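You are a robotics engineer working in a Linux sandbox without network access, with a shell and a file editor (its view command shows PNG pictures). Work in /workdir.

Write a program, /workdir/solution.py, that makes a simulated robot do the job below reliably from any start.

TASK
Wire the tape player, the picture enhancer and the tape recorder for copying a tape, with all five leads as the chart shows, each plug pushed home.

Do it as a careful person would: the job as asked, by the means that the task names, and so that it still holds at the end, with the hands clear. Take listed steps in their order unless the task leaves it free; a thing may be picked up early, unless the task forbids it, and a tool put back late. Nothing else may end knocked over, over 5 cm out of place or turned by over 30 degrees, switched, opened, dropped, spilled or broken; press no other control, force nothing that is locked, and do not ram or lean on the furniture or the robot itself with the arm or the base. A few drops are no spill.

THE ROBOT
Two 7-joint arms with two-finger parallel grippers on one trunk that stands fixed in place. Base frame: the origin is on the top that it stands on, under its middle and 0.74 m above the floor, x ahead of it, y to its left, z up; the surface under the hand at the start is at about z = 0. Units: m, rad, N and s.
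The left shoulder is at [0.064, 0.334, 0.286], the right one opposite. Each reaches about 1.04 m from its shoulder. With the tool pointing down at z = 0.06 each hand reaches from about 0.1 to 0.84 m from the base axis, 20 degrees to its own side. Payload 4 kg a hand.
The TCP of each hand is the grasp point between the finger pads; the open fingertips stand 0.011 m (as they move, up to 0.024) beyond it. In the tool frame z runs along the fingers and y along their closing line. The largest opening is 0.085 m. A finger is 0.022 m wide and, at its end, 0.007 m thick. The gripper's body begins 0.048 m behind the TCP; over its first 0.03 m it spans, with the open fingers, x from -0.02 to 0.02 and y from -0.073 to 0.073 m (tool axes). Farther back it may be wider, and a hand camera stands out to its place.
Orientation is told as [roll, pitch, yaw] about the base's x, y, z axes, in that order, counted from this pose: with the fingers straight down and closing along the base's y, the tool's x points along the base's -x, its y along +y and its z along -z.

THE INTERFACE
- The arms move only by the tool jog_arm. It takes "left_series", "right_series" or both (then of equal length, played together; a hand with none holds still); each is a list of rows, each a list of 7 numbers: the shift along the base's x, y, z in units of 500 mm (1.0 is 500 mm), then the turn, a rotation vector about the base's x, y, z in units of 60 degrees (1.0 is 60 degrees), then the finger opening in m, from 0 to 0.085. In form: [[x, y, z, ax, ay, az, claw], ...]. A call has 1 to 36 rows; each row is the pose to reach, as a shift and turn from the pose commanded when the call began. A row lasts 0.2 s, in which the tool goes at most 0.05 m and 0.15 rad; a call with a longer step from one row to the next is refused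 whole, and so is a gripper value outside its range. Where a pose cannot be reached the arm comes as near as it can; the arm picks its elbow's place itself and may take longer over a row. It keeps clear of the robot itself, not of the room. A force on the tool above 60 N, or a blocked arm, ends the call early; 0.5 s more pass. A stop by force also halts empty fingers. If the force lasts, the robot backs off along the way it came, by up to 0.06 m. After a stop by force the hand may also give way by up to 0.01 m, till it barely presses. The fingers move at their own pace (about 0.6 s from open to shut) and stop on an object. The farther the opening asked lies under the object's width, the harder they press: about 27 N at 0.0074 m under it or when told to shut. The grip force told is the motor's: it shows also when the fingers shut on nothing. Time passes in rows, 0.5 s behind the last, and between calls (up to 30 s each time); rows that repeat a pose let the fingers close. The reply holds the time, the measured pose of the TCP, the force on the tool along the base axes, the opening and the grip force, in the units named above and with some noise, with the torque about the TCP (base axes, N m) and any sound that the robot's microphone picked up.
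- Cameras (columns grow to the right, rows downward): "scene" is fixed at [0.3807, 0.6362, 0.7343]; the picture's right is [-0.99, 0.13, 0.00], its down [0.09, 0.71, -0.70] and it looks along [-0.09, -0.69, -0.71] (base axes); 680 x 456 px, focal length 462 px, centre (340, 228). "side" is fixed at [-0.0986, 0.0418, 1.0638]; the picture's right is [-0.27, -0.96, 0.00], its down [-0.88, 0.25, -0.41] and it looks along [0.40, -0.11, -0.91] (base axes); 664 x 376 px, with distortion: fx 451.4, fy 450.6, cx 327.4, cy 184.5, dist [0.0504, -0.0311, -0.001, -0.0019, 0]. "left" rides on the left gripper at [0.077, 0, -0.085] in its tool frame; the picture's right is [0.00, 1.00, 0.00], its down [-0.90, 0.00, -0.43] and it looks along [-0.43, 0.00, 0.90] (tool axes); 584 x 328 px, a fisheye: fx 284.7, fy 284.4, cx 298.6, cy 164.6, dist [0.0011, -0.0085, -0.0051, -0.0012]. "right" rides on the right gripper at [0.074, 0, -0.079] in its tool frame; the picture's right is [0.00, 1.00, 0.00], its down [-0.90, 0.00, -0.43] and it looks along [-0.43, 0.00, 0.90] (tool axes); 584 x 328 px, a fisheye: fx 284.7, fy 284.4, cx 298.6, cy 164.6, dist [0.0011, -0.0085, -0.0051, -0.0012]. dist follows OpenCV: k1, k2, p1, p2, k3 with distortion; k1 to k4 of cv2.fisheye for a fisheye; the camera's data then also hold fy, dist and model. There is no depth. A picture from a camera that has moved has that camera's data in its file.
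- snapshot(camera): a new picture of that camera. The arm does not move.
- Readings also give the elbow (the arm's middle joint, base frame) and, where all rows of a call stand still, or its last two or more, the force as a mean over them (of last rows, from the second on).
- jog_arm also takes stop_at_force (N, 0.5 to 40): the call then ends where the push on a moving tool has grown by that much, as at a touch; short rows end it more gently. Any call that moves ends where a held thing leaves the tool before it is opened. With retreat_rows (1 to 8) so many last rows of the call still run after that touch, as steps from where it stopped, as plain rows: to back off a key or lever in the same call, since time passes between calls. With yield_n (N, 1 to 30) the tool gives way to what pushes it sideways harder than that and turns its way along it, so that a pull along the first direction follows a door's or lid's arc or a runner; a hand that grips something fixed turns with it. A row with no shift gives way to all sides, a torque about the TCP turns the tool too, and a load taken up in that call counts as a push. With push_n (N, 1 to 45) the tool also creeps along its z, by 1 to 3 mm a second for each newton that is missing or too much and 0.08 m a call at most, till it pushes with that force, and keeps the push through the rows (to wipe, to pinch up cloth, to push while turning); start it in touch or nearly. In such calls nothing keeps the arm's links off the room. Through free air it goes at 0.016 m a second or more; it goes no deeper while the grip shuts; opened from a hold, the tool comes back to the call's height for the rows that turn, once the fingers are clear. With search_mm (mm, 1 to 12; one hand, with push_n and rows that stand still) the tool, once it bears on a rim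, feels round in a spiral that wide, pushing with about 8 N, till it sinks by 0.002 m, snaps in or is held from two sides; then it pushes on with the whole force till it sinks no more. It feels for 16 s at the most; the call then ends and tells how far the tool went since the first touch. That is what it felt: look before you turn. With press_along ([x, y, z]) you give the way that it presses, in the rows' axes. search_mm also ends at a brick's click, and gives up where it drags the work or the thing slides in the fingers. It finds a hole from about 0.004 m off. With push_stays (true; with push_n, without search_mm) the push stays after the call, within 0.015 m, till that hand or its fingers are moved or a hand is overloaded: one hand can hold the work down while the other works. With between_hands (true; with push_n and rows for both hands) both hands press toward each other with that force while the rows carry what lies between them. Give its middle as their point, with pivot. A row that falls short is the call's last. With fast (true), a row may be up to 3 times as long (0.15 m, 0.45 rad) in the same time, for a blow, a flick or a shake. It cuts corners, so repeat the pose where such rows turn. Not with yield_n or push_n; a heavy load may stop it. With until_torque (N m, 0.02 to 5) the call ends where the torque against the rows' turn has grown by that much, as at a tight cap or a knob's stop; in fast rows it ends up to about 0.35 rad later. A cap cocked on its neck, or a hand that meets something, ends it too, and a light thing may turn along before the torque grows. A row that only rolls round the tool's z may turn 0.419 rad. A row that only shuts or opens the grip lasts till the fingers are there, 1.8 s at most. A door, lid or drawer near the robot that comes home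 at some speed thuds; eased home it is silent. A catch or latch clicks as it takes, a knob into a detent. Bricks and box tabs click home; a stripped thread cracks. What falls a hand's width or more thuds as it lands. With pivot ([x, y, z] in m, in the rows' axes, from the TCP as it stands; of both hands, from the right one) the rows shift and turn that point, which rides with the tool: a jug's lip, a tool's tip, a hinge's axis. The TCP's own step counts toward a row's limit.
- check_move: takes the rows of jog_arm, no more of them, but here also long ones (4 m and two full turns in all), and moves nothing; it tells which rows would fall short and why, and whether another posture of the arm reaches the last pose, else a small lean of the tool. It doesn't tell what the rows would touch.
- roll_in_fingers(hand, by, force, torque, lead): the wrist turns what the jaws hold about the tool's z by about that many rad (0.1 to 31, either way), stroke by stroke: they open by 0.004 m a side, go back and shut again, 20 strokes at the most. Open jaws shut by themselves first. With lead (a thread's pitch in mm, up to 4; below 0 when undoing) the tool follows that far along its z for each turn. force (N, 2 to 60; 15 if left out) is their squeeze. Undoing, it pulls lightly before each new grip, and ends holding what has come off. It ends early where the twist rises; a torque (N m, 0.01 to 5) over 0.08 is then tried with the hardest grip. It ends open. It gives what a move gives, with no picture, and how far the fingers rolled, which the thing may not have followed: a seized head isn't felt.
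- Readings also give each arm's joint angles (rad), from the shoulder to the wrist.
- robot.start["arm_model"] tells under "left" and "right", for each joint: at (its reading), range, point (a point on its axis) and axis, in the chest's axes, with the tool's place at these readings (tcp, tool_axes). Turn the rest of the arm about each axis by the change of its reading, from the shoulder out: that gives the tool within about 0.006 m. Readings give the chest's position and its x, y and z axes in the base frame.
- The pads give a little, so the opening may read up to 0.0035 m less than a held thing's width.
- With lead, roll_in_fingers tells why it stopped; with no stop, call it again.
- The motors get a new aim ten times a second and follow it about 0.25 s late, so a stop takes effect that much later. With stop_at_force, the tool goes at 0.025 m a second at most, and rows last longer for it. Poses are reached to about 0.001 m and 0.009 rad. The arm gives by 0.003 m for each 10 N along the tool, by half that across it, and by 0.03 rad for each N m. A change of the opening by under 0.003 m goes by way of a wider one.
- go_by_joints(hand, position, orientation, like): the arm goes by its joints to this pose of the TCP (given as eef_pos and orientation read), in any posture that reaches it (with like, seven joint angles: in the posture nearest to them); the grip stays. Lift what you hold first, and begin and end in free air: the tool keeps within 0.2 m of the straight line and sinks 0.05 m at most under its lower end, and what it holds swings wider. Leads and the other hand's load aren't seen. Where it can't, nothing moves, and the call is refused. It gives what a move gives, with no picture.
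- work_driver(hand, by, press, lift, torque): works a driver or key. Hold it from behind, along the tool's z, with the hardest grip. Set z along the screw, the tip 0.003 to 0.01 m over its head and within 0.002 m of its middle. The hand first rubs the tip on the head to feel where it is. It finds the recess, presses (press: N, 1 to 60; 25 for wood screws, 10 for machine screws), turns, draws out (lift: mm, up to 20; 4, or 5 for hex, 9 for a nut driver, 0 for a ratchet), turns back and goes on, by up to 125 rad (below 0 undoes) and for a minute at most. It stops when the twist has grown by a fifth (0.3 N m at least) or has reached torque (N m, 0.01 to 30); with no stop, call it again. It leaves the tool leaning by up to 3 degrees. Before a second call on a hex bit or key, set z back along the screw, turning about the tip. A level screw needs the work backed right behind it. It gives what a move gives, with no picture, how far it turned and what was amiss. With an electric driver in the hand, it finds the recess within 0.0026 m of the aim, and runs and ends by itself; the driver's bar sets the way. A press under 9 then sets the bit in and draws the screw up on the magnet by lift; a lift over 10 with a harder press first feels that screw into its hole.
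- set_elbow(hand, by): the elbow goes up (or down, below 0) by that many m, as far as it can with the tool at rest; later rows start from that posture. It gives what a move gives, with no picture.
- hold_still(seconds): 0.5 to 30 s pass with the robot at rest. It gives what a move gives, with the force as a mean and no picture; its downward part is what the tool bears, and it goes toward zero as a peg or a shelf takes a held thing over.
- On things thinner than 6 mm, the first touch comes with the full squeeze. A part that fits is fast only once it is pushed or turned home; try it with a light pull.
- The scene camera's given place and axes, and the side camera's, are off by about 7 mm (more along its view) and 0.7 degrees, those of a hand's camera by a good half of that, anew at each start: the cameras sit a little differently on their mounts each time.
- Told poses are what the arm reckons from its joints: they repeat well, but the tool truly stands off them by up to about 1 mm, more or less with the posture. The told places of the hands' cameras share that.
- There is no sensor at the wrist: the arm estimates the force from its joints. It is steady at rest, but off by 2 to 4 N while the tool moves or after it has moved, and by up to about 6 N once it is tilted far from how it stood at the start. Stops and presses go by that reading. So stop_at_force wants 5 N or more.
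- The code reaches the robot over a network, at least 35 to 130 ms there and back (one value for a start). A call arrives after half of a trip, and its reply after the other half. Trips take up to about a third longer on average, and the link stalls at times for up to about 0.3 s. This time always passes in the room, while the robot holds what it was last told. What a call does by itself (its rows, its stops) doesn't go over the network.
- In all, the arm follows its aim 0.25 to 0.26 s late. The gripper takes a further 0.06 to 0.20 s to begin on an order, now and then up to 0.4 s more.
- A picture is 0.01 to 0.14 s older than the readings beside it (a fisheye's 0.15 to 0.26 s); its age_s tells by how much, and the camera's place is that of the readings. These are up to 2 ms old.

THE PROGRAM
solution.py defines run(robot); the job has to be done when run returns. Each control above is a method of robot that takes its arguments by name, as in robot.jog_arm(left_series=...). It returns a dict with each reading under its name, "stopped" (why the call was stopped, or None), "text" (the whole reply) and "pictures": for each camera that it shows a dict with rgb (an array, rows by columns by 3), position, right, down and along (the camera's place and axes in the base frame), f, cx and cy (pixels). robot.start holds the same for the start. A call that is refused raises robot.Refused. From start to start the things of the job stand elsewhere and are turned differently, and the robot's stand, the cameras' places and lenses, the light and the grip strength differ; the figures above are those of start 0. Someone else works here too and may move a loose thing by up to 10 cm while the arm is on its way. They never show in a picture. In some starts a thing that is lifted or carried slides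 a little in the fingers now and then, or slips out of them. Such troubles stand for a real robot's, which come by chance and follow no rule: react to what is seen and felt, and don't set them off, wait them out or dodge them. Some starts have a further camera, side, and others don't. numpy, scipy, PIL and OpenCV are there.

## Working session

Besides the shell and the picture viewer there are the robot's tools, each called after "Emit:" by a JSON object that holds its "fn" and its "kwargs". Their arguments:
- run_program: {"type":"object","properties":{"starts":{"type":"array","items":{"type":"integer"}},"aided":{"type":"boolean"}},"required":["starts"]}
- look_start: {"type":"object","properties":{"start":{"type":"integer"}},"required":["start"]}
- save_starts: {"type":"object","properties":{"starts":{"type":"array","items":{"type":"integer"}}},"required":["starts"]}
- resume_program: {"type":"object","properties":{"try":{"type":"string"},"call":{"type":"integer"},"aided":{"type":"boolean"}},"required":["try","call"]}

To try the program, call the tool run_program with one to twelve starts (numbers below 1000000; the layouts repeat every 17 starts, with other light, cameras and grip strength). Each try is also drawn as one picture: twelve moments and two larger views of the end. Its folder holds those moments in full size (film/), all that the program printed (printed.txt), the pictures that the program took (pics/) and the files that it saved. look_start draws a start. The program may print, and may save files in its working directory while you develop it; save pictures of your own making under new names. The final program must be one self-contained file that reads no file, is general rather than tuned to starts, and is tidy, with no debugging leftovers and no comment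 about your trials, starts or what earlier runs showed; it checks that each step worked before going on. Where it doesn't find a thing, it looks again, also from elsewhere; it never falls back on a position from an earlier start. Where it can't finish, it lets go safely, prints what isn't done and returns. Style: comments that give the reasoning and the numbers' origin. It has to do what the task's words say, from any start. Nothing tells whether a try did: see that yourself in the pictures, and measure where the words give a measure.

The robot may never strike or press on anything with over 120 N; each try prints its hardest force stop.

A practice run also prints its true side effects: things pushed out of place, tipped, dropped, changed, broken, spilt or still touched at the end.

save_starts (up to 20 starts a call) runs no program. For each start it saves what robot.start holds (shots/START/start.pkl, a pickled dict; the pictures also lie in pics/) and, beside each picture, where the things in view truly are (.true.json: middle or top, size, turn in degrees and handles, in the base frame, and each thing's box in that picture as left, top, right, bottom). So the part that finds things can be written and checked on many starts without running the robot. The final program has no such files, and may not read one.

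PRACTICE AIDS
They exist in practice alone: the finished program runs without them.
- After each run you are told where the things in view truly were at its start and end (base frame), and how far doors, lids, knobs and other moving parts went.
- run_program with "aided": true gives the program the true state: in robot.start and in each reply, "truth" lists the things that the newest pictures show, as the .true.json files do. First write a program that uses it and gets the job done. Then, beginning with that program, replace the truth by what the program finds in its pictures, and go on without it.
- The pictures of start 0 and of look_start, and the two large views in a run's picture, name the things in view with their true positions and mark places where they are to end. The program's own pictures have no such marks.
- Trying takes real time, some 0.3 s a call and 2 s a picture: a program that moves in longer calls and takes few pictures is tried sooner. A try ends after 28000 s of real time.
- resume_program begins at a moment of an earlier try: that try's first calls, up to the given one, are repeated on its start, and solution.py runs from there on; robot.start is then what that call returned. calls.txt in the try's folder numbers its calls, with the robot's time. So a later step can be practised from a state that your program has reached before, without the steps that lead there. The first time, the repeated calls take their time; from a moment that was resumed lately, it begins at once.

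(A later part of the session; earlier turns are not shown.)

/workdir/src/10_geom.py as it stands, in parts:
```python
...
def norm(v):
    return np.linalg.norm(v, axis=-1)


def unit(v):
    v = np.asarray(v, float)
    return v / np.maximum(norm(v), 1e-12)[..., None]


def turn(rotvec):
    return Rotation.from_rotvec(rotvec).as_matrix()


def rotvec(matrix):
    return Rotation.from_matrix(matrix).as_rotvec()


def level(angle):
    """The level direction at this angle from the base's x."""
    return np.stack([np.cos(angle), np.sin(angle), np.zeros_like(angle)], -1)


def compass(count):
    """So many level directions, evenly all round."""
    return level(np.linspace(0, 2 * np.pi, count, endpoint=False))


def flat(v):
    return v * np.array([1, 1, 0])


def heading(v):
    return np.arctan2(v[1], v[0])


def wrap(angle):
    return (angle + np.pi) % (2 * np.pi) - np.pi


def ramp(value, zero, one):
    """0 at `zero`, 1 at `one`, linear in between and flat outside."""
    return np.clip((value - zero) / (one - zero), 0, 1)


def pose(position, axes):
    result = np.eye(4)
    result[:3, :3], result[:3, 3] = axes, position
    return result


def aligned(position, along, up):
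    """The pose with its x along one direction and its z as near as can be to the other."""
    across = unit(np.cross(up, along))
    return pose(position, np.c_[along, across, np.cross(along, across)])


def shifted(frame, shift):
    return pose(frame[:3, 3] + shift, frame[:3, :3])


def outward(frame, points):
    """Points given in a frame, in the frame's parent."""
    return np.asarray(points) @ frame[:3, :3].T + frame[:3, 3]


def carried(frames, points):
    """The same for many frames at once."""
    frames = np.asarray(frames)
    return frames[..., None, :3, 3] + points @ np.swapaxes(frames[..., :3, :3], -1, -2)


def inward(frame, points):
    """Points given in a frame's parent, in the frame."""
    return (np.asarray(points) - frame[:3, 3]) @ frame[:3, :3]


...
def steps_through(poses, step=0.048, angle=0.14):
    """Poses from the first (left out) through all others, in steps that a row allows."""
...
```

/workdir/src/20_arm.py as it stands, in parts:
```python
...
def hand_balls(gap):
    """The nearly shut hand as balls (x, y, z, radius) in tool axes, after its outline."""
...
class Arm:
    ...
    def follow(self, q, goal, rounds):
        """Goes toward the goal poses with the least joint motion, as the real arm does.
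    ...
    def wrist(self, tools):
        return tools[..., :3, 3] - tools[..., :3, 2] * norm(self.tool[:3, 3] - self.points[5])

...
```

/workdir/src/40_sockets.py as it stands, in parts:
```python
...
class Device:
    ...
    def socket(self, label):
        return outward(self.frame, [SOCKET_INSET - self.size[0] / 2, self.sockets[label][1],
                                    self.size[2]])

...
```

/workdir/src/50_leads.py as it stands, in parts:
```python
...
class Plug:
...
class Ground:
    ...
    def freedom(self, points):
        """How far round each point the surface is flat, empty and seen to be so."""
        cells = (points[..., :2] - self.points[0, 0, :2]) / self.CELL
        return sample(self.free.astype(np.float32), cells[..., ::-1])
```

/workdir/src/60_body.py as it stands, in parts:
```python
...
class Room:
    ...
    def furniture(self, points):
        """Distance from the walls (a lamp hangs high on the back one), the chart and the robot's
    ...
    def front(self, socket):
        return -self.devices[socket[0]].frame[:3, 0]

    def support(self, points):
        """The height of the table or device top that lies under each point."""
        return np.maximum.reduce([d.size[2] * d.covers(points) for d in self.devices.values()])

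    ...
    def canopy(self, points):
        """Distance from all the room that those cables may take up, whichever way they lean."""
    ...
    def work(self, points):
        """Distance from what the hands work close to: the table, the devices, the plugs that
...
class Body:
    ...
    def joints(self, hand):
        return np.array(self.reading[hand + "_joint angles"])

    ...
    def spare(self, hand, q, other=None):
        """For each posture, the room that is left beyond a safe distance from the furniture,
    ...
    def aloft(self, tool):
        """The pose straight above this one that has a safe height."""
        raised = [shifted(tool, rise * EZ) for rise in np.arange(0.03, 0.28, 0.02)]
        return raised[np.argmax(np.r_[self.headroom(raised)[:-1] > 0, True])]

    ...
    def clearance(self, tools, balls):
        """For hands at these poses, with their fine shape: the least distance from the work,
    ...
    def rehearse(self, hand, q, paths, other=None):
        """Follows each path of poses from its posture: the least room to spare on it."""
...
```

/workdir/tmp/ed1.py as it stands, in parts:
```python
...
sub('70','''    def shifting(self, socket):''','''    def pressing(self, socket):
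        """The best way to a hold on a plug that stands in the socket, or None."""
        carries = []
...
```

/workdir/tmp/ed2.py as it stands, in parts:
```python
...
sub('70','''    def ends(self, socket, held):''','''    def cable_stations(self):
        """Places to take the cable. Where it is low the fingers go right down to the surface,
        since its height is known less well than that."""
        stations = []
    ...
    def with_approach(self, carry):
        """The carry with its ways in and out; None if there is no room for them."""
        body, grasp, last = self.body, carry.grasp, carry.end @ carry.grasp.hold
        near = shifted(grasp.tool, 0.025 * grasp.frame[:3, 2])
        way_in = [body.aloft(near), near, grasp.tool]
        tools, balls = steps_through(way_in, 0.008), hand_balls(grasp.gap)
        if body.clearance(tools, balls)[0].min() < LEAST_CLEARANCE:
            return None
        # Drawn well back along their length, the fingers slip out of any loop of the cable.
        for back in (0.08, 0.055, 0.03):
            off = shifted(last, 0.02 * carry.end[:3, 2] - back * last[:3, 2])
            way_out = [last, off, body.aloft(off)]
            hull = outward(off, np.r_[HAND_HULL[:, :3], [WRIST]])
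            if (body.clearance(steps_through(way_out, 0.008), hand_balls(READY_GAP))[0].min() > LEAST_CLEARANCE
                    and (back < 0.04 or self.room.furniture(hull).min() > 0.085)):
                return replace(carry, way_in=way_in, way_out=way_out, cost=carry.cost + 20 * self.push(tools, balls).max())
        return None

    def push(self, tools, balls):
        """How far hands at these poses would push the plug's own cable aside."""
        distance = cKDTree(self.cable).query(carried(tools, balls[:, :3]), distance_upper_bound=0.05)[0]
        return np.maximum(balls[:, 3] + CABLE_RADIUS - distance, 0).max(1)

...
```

```bash
cd /workdir && cat > src/70_plan.py <<'E'


# ---------------------------------------------------------------------------------------------
# Planning a carry
# ---------------------------------------------------------------------------------------------
# A plug lies flat and has to go in upright. So the fingers shut across it with the hand leaning
# back over the cable; a quarter turn forward then stands it on its pin, with the hand still
# above the device. What is held has a frame: x along the lead toward the pin, z toward the hand.
# Choices are ranked by costs, scaled so that 1 is a marked drawback.

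GRIP_STATION = 0.0195     # behind the barrel's face; the pads then clear the device by 4 mm
HOVER = 0.012             # of the pin's tip over the device
LEAST_CLEARANCE = 0.003   # 1 mm each for the errors of the arm, the camera and the hand's shape
SEATING_LEANS = (58, 50, 42, 32, 22, 12)   # degrees; any more, and the wrist is on the table
ANY_LEANS = (0, -25, 25, -50, 50)


def hold(lean, depth, reverse=False):
    """The tool's pose in the frame of what it holds. It leans toward the cable by `lean`, and
    the pads' lowest corner reaches `depth` past the lead's axis. The camera is on the pin's
    side unless `reverse`."""
    sin, cos, width = np.sin(abs(lean)), np.cos(lean), 2 * PAD_HALF
    # The pads touch the lead from `first` to `last`, counted from that corner.
    first = -depth * sin / cos
    if depth < width * sin:
        last = depth * cos / sin
    else:
        last = width * cos + (depth - width * sin) * sin / cos
    way = 1 if lean >= 0 else -1
    x, z = np.array([cos, 0, way * sin]), np.array([way * sin, 0, -cos])
    tcp = np.array([-way * (first + last) / 2, 0, -depth]) + way * PAD_HALF * x - PAD_END * z
    return aligned(tcp, -x if reverse else x, z)


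@dataclass(eq=False)
class Grasp:
    frame: np.ndarray     # of the lead, once the shutting fingers have turned it straight
    hold: np.ndarray
    station: float        # how far along the lead from the barrel's face
    gap: float            # of the fingers as they come down
    kind: tuple           # grasps of a kind are alike for the arm
    cost: float

    @property
    def tool(self):
        return self.frame @ self.hold

    @property
    def width(self):
        return 2 * (BARREL_RADIUS if self.station < BARREL_LENGTH else CABLE_RADIUS)

    @property
    def rest_height(self):
        """How far above a lying plug's axis this hold ends, with the fingertips just clear."""
        corners = outward(self.hold, [(PAD_HALF, 0, PAD_END), (-PAD_HALF, 0, PAD_END)])
        return max(0, -corners[:, 2].min() - BARREL_RADIUS) + 0.001


@dataclass(eq=False)
class Carry:
    grasp: Grasp
    end: np.ndarray       # the frame that the lead is brought to
    cost: float
    way_in: list = None   # the tool's poses: aloft, just over the lead, and at it
    way: list = None      # ... from the lift to just over the end
    way_out: list = None  # ... and from the end back aloft
    hand: str = None
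    posture: np.ndarray = None

    @property
    def path(self):
        return steps_through(self.way_in + self.way + self.way_out)


class Planner:
    """Finds the ways in which one plug, as just seen, can be carried. Pressing and shoving need
    no plug; the cable is then a point far under the table."""

    def __init__(self, body, plug=None, cable=-EZ[None], ground=None, whim=0.0):
        self.body, self.room = body, body.room
        self.plug, self.cable, self.ground = plug, cable, ground
        self.whim = whim   # a random part of the costs, so that a failure is not just repeated

    # Where to take hold

    def grasps(self, stations, leans, skews, reversals):
        """The grasps that have room, the best of each kind. Skewed ones fit in nearer to a
        device; the flat pads turn the light plug straight as they shut."""
        found, rolls = [], np.radians(np.arange(-150, 181, 30))
        for (station, point, along), roll in itertools.product(stations, rolls):
            radius = BARREL_RADIUS if station <= PLUG_LENGTH else CABLE_RADIUS
            frame = aligned(point, along, EZ + 0.001 * EX) @ pose(0, turn(roll * EX))
            raised = self.room.work(point) - radius
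            if roll and raised < 0.003:
                continue
            # The deeper the hold, the less an error of the height matters.
            depths = {radius - 0.0004: 0} if raised < 0.001 else {0.006: 0.3, 0.008: 0, 0.0095: -0.2}
            for lean, skew, reverse, depth in itertools.product(
                    np.radians(leans), np.radians(skews), reversals, depths):
                found.append(Grasp(
                    frame @ pose(0, turn(skew * EZ)), hold(lean, depth, reverse), station,
                    gap=round(2 * radius + 0.010 + 2 * PAD_HALF * abs(np.sin(skew)), 3),
                    kind=(round(station / 0.05), roll, lean, skew, reverse),
                    cost=4 * skew ** 2 + depths[depth] + 8 * station + 0.6 * (station > PLUG_LENGTH)))
        for sizes in {(g.gap, g.width) for g in found}:
            group = [g for g in found if (g.gap, g.width) == sizes]
            for grasp, cost in zip(group, self.crowding([g.tool for g in group], *sizes)):
                grasp.cost += cost + self.whim * self.body.random.random()
        best = {g.kind: g for g in sorted(found, key=lambda g: -g.cost) if np.isfinite(g.cost)}
        return sorted(best.values(), key=lambda g: g.cost)

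    def crowding(self, tools, gap, width):
        """What it costs for things near by to shut from the gap to the width at these poses."""
        balls = hand_balls(gap)
        clear, arch = self.body.clearance(tools, balls)
        tips = np.concatenate([b[b[:, 2] > -0.005] for b in (balls, hand_balls(width))])
        pinch = (self.ground.distance(carried(tools, tips[:, :3])) - tips[:, 3]).min(1)
        costs = (0.6 * ramp(clear, 0.005, LEAST_CLEARANCE) + 25 * arch + 60 * self.push(tools, balls)
                 + 0.5 * ramp(pinch, 0.005, 0) + 4 * ramp(pinch, 0, -0.003))
        return np.where(clear > LEAST_CLEARANCE, costs, np.inf)

    def push(self, tools, balls):
        """How far hands at these poses would push the plug's own cable aside."""
        centres = carried(tools, balls[:, :3])
        distance = cKDTree(self.cable).query(centres, distance_upper_bound=0.05)[0]
        return np.maximum(balls[:, 3] + CABLE_RADIUS - distance, 0).max(1)

    def plug_stations(self, *stations):
        return [(station, self.plug.point(station), self.plug.axis) for station in stations]

    def cable_stations(self):
        """Places to take the cable. Where it is low the fingers go right down to the surface,
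        since its height is known less well than that."""
        stations = []
        for i in range(2, len(self.cable) - 2, 2):
            point, along = self.cable[i].copy(), self.cable[i - 2] - self.cable[i + 2]
            if point[2] < self.room.support(point) + 0.012:
                point[2], along[2] = self.room.support(point) + CABLE_RADIUS, 0
            stations.append((PLUG_LENGTH + i * CABLE_STEP, point, unit(along)))
        return stations

    # Into a socket

    def ends(self, socket, held):
        """The frames in which a plug that is held so can stand in the socket, and their costs."""
        room, foot, partner = self.room, self.room.socket(socket), PARTNER[socket]
        first = partner not in room.seated
        # The cable bends away from the hand. It should bend toward the lead's other socket,
        # and also toward the front while the other plug still lies there.
        best_side = heading(unit(foot - room.socket(partner)) - 0.5 * first * room.front(socket))
        sides = np.arange(0, 2 * np.pi, np.pi / 12)
        ends = np.array([aligned(foot + GRIP_STATION * EZ, -EZ, side) for side in level(sides)])
        clear, arch = self.body.clearance(ends @ held, hand_balls(READY_GAP))
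        # From a hand that is low the camera doesn't see the ring.
        costs = (25 * arch + 0.3 * ramp(clear, 0.008, 0.004) + 0.7 * (0.85 - held[0, 2])
                 + (0.5 if first else 0.15) * wrap(sides - best_side) ** 2
                 + self.whim * self.body.random.random(len(sides)))
        return ends[clear > 0.004], costs[clear > 0.004]

    def seating(self, socket, limit=3.5):
        """The best carry that ends in the socket, or None."""
        grasps = self.grasps(self.plug_stations(GRIP_STATION), SEATING_LEANS,
                             (0, -12, 12, -24, 24), (False,))
        carries = [Carry(grasp, end, grasp.cost + cost) for grasp in grasps[:30]
                   for end, cost in zip(*self.ends(socket, grasp.hold))
                   if grasp.cost + cost < limit + self.whim]
        # From the front, the plug passes no standing ones and keeps its mate off the devices.
        over = (PIN_LENGTH[self.plug.colour] + HOVER) * EZ
        before = (0.05 if PARTNER[socket] in self.room.seated else 0.09) * self.room.front(socket)
        return self.best(carries, lambda carry, arm: self.lift(carry, arm, over + before, over))

    def pressing(self, socket):
        """The best way to a hold on a plug that stands in the socket, or None."""
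        carries = []
        for lean in np.radians((55, 35)):
            held = hold(lean, BARREL_RADIUS + 0.002)
            for side, (end, cost) in enumerate(zip(*self.ends(socket, held))):
                frame = shifted(end, 0.005 * EZ)   # a plug that is not home stands that high
                grasp = Grasp(frame, held, GRIP_STATION, READY_GAP, (lean, side), 0)
                carries.append(Carry(grasp, end, cost, way=[]))
        return self.best(carries)

    # To a better place

    def shifting(self, socket):
        """The best carry to a place from which the plug can be seated, or None. For this the
        hand may lean any way, and take the cable where the plug is hemmed in."""
        grasps = self.grasps(self.plug_stations(0.013, 0.007, GRIP_STATION) + self.cable_stations(),
                             ANY_LEANS, (0, -25, 25, -38, 38), (False, True))[:80]

        def with_way(carry, arm):
            """A plug that hangs from the fingers lands first, and its cable is laid behind it."""
            hang = carry.grasp.station - BARREL_LENGTH / 2
            landing = (PLUG_LENGTH + hang) * EZ + 0.5 * hang * carry.end[:3, 0]
            return self.lift(carry, arm, landing, 0.02 * EZ)

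        for centre, axis, pull in self.resting_places(socket) if grasps else []:
            laid = Plug(self.plug.colour, centre, axis)
            # Let go, a plug swings round by up to 20 degrees toward where its cable pulls.
            sprung = replace(laid, axis=unit(axis + 0.4 * unit(pull)))
            if all(Planner(self.body, plug, plug.tail, self.ground).seating(socket, limit)
                   for plug, limit in ((laid, 2.0), (sprung, 2.6))):
                ends = [aligned(laid.point(g.station) + g.rest_height * EZ, axis, EZ) for g in grasps]
                carry = self.best([Carry(g, end, g.cost) for g, end in zip(grasps, ends)], with_way)
                if carry:
                    return carry
        return None

    def resting_places(self, socket):
        """Free, flat places with room for the hand, that the cable can reach:
        (centre, axis, the way from the cable's far part to there)."""
        plug, room, ground, partner = self.plug, self.room, self.ground, PARTNER[socket]
        spots = ground.points[::9, ::9].reshape(-1, 3) + (BARREL_RADIUS - CABLE_RADIUS) * EZ
        spots = spots[(ground.freedom(spots) > 0.015) & (norm(spots - plug.centre) > 0.01)]
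        centres, axes = np.repeat(spots, 16, 0), np.tile(compass(16), (len(spots), 1))
        on_table = centres[:, 2] < 0.02
        if partner in room.seated:
            # The arch takes up about 0.09 m of the cable, and the way down to the table more.
            anchor = room.socket(partner)
            reach = CABLE_LENGTH[plug.colour] - np.where(on_table, 0.125, 0.09)
        else:
            anchor, reach = self.cable[-1] + 0.1 * unit(self.cable[-1] - plug.centre), 1.0
        pull = flat(centres - 0.025 * axes - anchor)
        free = np.min([ground.freedom(centres + ahead * axes) for ahead in (0.012, -0.005, -0.02)], 0)
        columns = np.min([norm(centres - foot) for foot in room.columns], 0)
        costs = (4 * norm(centres - plug.centre) + 0.3 * (1 - axes @ plug.axis)
                 + 2 * (1 - (axes * unit(pull)).sum(1))     # it would spring round
                 + ramp(norm(pull), 0.14, 0.07)             # the cable would stand in a loop
                 + ramp(free, 0.032, 0.018) + 1.5 * ramp(columns, 0.24, 0.12)
                 + 2 * ramp(room.furniture(centres), 0.17, 0.06)
                 + (2.0 if plug.colour == "white" else 0.3) * ~on_table   # lost among the print
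                 + 3 * on_table * ramp(room.chart[0] - centres[:, 0], 0.31, 0.26)   # round a corner
                 + self.whim * self.body.random.random(len(axes)))
        order = np.argsort(costs)
        order = order[((free > 0.016) & (norm(pull) < reach))[order]][:1200]
        if not len(order):
            return
        frames = np.array([aligned(Plug(plug.colour, centres[i], axes[i]).point(GRIP_STATION),
                                   axes[i], EZ) for i in order])
        costs[order] += np.min([self.drawback(socket, frames, lean)
                                for lean in np.radians((55, 40, 25))], 0)
        for _ in range(8):   # the best, and then the best of those that differ from it
            best = order[costs[order].argmin()]
            yield centres[best], axes[best], pull[best]
            costs += 10 * (norm(centres - centres[best]) + 0.08 * norm(axes - axes[best]) < 0.06)

    def drawback(self, socket, frames, lean):
        """A quick estimate of what it costs to seat plugs that lie in these frames."""
        body, held = self.body, hold(lean, BARREL_RADIUS)
        ends, end_costs = self.ends(socket, held)
        # The plug may settle a little off, so the hand needs its room with some to spare.
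        tools = frames @ hold(lean, -0.01)
        clear, arch = body.clearance(tools, hand_balls(READY_GAP + 0.02))
        reach = np.full(len(frames), 9.0)
        for hand, arm in body.arms.items() if len(ends) else []:
            index, q = arm.postures(ends @ held)
            ending = end_costs[index[body.spare(hand, q, PARKED) > 0.005]].min(initial=9)
            wrists, span = arm.wrist(tools), arm.span(tools)
            free = np.minimum(norm(flat(wrists - body.arms[OTHER[hand]].points[0])) - 0.07,
                              self.room.furniture(wrists))
            cramped = ramp(span, 0.33, 0.28) + ramp(span, 0.66, 0.72) + ramp(free, 0.12, 0.07)
            reach = np.minimum(reach, ending + 3 * cramped)
        return 3 * ramp(clear, 0.018, 0) + 25 * arch + reach

    def swinging(self, socket):
        """The best carry that swings the cable of a seated plug, and with it the free one, out
        onto the open table; or None. It is let go in the air, once the free plug has landed."""
        room, foot, ways, carries = self.room, self.room.socket(socket), compass(24), []
        for grasp in self.grasps(self.cable_stations()[:10], ANY_LEANS, (0,), (False, True))[:40]:
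            length = PLUG_LENGTH + len(self.cable) * CABLE_STEP - grasp.station
            rest = max(CABLE_LENGTH[self.plug.colour] - length, 0) + PLUG_LENGTH
            height = np.clip(0.5 * rest, 0.03, 0.1)
            # The bend over the seated plug takes up about 0.06 m.
            square = (length - 0.06) ** 2 - (foot[2] + PLUG_LENGTH - height) ** 2
            places = flat(foot) + np.sqrt(np.clip(square, 0.07 ** 2, 0.22 ** 2)) * ways
            landings = places + 0.05 * ways
            free = np.min([room.furniture(landings) - 0.06]
                          + [norm(landings - column) - 0.12 for column in room.columns]
                          + [device.distance(landings) for device in room.devices.values()], 0)
            aside = np.abs(landings[:, 1] - room.chart[1])   # toward the table's ends
            costs = 4 * ramp(free, 0.12, 0.03) + 4 * ramp(aside, 0.25, 0.55)
            for i in np.flatnonzero(costs < 3):
                spin = wrap(heading(ways[i]) - heading(grasp.frame[:3, 3] - foot))
                axes = turn(spin * EZ) @ grasp.frame[:3, :3]
                tip = Rotation.align_vectors([unit(ways[i] - 0.7 * EZ)], [axes[:, 0]])[0]
                carries.append(Carry(grasp, pose(places[i] + height * EZ, tip.as_matrix() @ axes),
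                                     grasp.cost + costs[i] + 0.4 * (abs(spin) + tip.magnitude())))
        return self.best(carries, lambda carry, arm: self.lift(carry, arm, 0.06 * EZ, 0.02 * EZ))

    # Devices in the way

    def shoving(self, device, spot, push):
        """The best way to push a spot on the device's front with the shut fingertips, or None."""
        out, balls, carries = -device.frame[:3, 0], hand_balls(0.0), []
        others = [d for d in self.room.devices.values() if d.name != device.name]
        for kind in itertools.product(np.radians((0, -20, 20, -40, 40)), np.radians((45, 60, 72)),
                                      (False, True)):
            slant, lean, reverse = kind
            frame = aligned(spot, turn(slant * out) @ -EZ, out)
            grasp = Grasp(frame, hold(lean, -0.006, reverse), 0, 0.0, kind, abs(slant))
            pushed = shifted(frame @ hold(lean, 0, reverse), push)
            centres = outward(pushed, balls[:, :3])
            if all((other.distance(centres) > balls[:, 3] + 0.005).all() for other in others):
                arch = self.body.clearance([grasp.tool, pushed], balls)[1].max()
                carries.append(Carry(grasp, frame, grasp.cost + 25 * arch, way=[pushed]))
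        return self.best(carries)

    def pinned(self):
        """The device that stands on the cable, and the cable's likely course under it as balls;
        or None. The further on, the less sure that course is, and the less room it is given."""
        cable = np.r_[self.plug.point([0, 0.02]), self.cable]
        onward = unit(flat(cable[-1] - cable[-14:][0]))
        for point in np.r_[self.cable, cable[-1] + np.outer(np.arange(0, 0.06, CABLE_STEP), onward)]:
            for device in self.room.devices.values():
                if point[2] < 0.015 and device.distance(point) < 0.004:
                    gone = np.arange(0, 0.25, 0.005)
                    return device, np.c_[point + np.outer(gone, onward), 0.016 - 0.1 * gone]
        return None

    # Ways there, and arms to go them

    def with_approach(self, carry):
        """The carry with its ways in and out; None if there is no room for them."""
        body, grasp, last = self.body, carry.grasp, carry.end @ carry.grasp.hold
        near = shifted(grasp.tool, 0.025 * grasp.frame[:3, 2])
        way_in = [body.aloft(near), near, grasp.tool]
        tools, balls = steps_through(way_in, 0.008), hand_balls(grasp.gap)
        if body.clearance(tools, balls)[0].min() < LEAST_CLEARANCE:
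            return None
        # Drawn well back along their length, the fingers slip out of any loop of the cable.
        for back in (0.08, 0.055, 0.03):
            off = shifted(last, 0.02 * carry.end[:3, 2] - back * last[:3, 2])
            way_out = [last, off, body.aloft(off)]
            clear = body.clearance(steps_through(way_out, 0.008), hand_balls(READY_GAP))[0].min()
            walls = self.room.furniture(outward(off, np.r_[HAND_HULL[:, :3], [WRIST]])).min()
            if clear > LEAST_CLEARANCE and (back < 0.04 or walls > 0.085):
                # The camera and the wrist would hook a cable that they came up under.
                hooks = HAND_HULL[2:6]
                under = hooks[:, 3] - self.room.canopy(carried([grasp.tool, last], hooks[:, :3]))
                cost = 20 * self.push(tools, balls).max() + 8 * under.max(1).clip(0).sum()
                return replace(carry, way_in=way_in, way_out=way_out, cost=carry.cost + cost)
        return None

    def lift(self, carry, arm, *stops):
        """The carry with its lowest clear way through the air; None if there is no room for one.
        `stops` are the last two places that it passes, counted from its end."""
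        grasp = carry.grasp
        start, axes, arrival = grasp.frame[:3, 3], grasp.frame[:3, :3], carry.end[:3, 3] + stops[0]
        # The lead is tipped the short way and turned about the upright, both at once.
        whole = Rotation.from_matrix(carry.end[:3, :3] @ axes.T)
        spin = wrap(2 * np.arctan2(*whole.as_quat()[2:])) * EZ
        tip = rotvec(turn(-spin) @ whole.as_matrix())
        ahead = np.array([min(grasp.station, GRIP_STATION) + a for a in (0.006, -0.007, -0.02)])
        held = np.c_[inward(grasp.hold, np.outer(ahead, EX)), [0.006] * 3]
        balls, least = np.r_[hand_balls(grasp.width), held], max(start[2] + 0.025, arrival[2] - 0.02)
        for height in np.unique(np.maximum(least, [0, 0.10, 0.125, 0.16, 0.19])):
            a, b = np.r_[start[:2], height], np.r_[arrival[:2], max(height, arrival[2])]
            frames = [pose(a + s * (b - a), turn(s * spin) @ turn(s * tip) @ axes)
                      for s in np.linspace(0, 1, 7)]
            way = [frame @ grasp.hold for frame in frames + [shifted(carry.end, stops[1])]]
            if arm.span(way).min() < 0.295:
                continue
            clear, arch = self.body.clearance(steps_through(way, 0.012, 0.08), balls)
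            if clear.min() > 0.008:
                cost = 10 * arch.max() + 5 * max(height - 0.125, 0)
                return replace(carry, way=way, cost=carry.cost + cost)
        return None

    def best(self, carries, with_way=lambda carry, arm: carry):
        """Of the carries that an arm can make from end to end in one posture, the best. They are
        worked out in batches, the cheapest first, until no later one can win."""
        body, postures, made = self.body, {}, []
        carries = sorted(carries, key=lambda carry: carry.cost)
        approached = functools.cache(self.with_approach)

        def poses(carry):
            """Its first and last pose, each under a key that like poses share."""
            last = carry.end @ carry.grasp.hold
            return {carry.grasp.kind: shifted(carry.grasp.tool, 0.05 * EZ),
                    tuple(np.round(25 * last[:3]).ravel()): last}

        for first in range(0, len(carries), 16):
            batch = carries[first:first + 16]
            if any(carry.cost < batch[0].cost + 0.4 for carry in made):
                break
            for hand, arm in body.arms.items():
                new = {key: tool for carry in batch for key, tool in poses(carry).items()
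                       if (hand, key) not in postures}
                if new:
                    index, q = arm.postures(list(new.values()))
                    fits = body.spare(hand, q, PARKED) > -0.005
                    postures |= {(hand, key): q[fits & (index == i)] for i, key in enumerate(new)}
                reached = [approached(carry) for carry in batch
                           if all(len(postures[hand, key]) for key in poses(carry))]
                laid_out = [with_way(carry, arm) for carry in reached if carry]
                made += self.rehearsed(hand, [(carry, q) for carry in laid_out if carry
                                              for q in postures[hand, carry.grasp.kind]])
        return min(made, key=lambda carry: carry.cost, default=None)

    def rehearsed(self, hand, tries):
        """Of these (carry, rough posture), the carries that the arm has room for."""
        if not tries:
            return []
        body, (carries, q) = self.body, zip(*tries)
        q, _ = body.arms[hand].follow(np.array(q), np.array([c.way_in[0] for c in carries]), 4)
        paths = {carry: carry.path for carry in set(carries)}
        spares = body.rehearse(hand, q, [paths[carry] for carry in carries], PARKED)
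        costs = 0.08 * norm((q - body.joints(hand)) * JOINT_WEIGHT) + 0.8 * ramp(spares, 0.025, 0)
        return [replace(carries[i], cost=carries[i].cost + costs[i], hand=hand, posture=q[i])
                for i in np.flatnonzero(spares > 0)
                if not any(h == hand and norm(failed - q[i]) < 0.6 for h, failed in body.shunned)]
E
awk 'length>100 {print FILENAME": "FNR": "$0}' src/7*.py src/8*.py | cut -c5-
```

```text
70_plan.py: 97:             depths = {radius - 0.0004: 0} if raised < 0.001 else {0.006: 0.3, 0.008: 0, 0.0095: -0.2}
70_plan.py: 104:                     cost=4 * skew ** 2 + depths[depth] + 8 * station + 0.6 * (station > PLUG_LENGTH)))
70_plan.py: 118:         costs = (0.6 * ramp(clear, 0.005, LEAST_CLEARANCE) + 25 * arch + 60 * self.push(tools, balls)
70_plan.py: 203:                 ends = [aligned(laid.point(g.station) + g.rest_height * EZ, axis, EZ) for g in grasps]
70_plan.py: 224:         free = np.min([ground.freedom(centres + ahead * axes) for ahead in (0.012, -0.005, -0.02)], 0)
70_plan.py: 313:         for point in np.r_[self.cable, cable[-1] + np.outer(np.arange(0, 0.06, CABLE_STEP), onward)]:
70_plan.py: 355:         balls, least = np.r_[hand_balls(grasp.width), held], max(start[2] + 0.025, arrival[2] - 0.02)
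75_heave.py: 51:         shift = np.array([axle, push, -axle]) @ level(device.place[2] + spin * np.array([0, 0.5, 1]))
75_heave.py: 69:     for under_top, lean in itertools.product((0.036, 0.028, 0.02, 0.013), np.radians((20, 30, 12, 40))):
75_heave.py: 81:                 spare = body.rehearse(hand, q, [steps_through(way + [motion @ tool])] * len(q), PARKED)
75_heave.py: 89:         lowered = [body.arms[hand].follow(q[None], way[2], 8)[0][0] for hand, (way, q) in zip(HANDS, (left, right))]
75_heave.py: 90:         if all(body.spare("left", np.array([left[1], lowered[0]]), q).min() > 0.005 for q in (right[1], lowered[1])):
80_job.py: 10:          ("player", "SOUND 2"), ("recorder", "SOUND 1"), ("player", "SOUND 1"), ("recorder", "SOUND 2"),
80_job.py: 30:         self.strained = set()   # sockets whose plug was tugged at: it creeps up to 4 mm before it pops
80_job.py: 39:             devices = {name: fit_device(name, [ring for view in views for ring in find_rings(view, size[2])])
80_job.py: 50:         self.room = body.room = Room(devices, [arm.points[0] * [1, 1, 0] for arm in body.arms.values()])
80_job.py: 63:         self.sighted[plug.colour] = [p for p in self.sighted[plug.colour] if norm(p.centre - plug.centre) > within]
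80_job.py: 68:         eyes = [np.array([x, target[1] - share * aside, z]) for share in (0, 0.2) for z in (0.38, 0.44)
80_job.py: 81:             for distances, hand, angles in itertools.product(((0.2, 0.25, 0.3), (0.35, 0.4)), hands, (sides, spares)):
80_job.py: 86:                     view = view or self.body.look_at(hand, target, [e for e in eyes if self.room.in_sight(e, guess.centre)])
80_job.py: 90:                     sides = np.degrees(np.arctan2(sight @ np.cross(along, EZ), sight[2])) + np.array([-40, 40])
80_job.py: 97:         colour, here, there = LEAD_OF[socket], self.room.socket(socket), self.room.socket(PARTNER[socket])
80_job.py: 98:         side, free, checked = np.sign(here[1] - there[1]), 2 - (PARTNER[socket] in self.room.seated), []
80_job.py: 107:             return side * (0.03 * plug.axis[1] + 0.3 * np.clip(plug.centre[1] - (here[1] + there[1]) / 2, -0.3, 0.3))
80_job.py: 112:             likely = [p for p in self.sighted[colour] if credit(p) > (0.42 if early else 0.3 if parts else 0.18)]
80_job.py: 129:             if norm(plug.centre - guess.centre) < 0.08 and abs(plug.axis @ unit(views[0].eye - views[1].eye)) < 0.75:
80_job.py: 139:             view = self.body.look_at(near, target, eyes, (EX, -EX)) or self.body.look_at(far, target, eyes)
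80_job.py: 201:         if grasp.station < BARREL_LENGTH and view.shows(plug.centre) and not self.room.hides(view.eye, plug.tail).any():
80_job.py: 203:             if (again.match < 0.15 or norm(again.centre - plug.centre) > 0.008) and not self.seen_twice(plug):
80_job.py: 221:             raise Setback(f"the fingers, {1000 * gap:.1f} mm apart, do not hold the lead as they should")
80_job.py: 261:                     self.caught += [end for end in CHART[plug.colour] if end not in self.room.seated]
80_job.py: 317:         return Planner(self.body, plug, trace_cable(views, plug.colour, plug.tail, self.room), Ground(views, plug, self.room),
80_job.py: 324:             planner.cable, _ = self.follow_cable(planner.plug.colour, np.r_[planner.plug.tail[:1], planner.cable])
80_job.py: 357:         spot = device.size * [-0.5, 0, 1] + [0, shove_offset(device, norm(move[:2]), move[2]), -0.028]
80_job.py: 371:                 body.jog(hand, steps_through([body.tool(hand), *carry.way], 0.005), stop_at_force=35)
80_job.py: 419:                 views.append(body.look_at(first, target, eyes) or body.look_at(second, target, eyes))
80_job.py: 455:         shifting = planner.shifting(socket) if seating is None or self.tries[socket] % 4 == 0 else None
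80_job.py: 473:             self.sighted[plug.colour].append(Plug(plug.colour, end + (carry.grasp.station - 0.013) * axis, axis, 1.0))
80_job.py: 480:         moves = [(plug.centre, plug.towed(room.socket(socket))) for plug in self.sighted[colour] if plug.match > 0.35]
80_job.py: 488:         return min(left, key=lambda socket: ORDER.index(socket) + 0.4 * self.setbacks[socket] + 3.5 * any(
```

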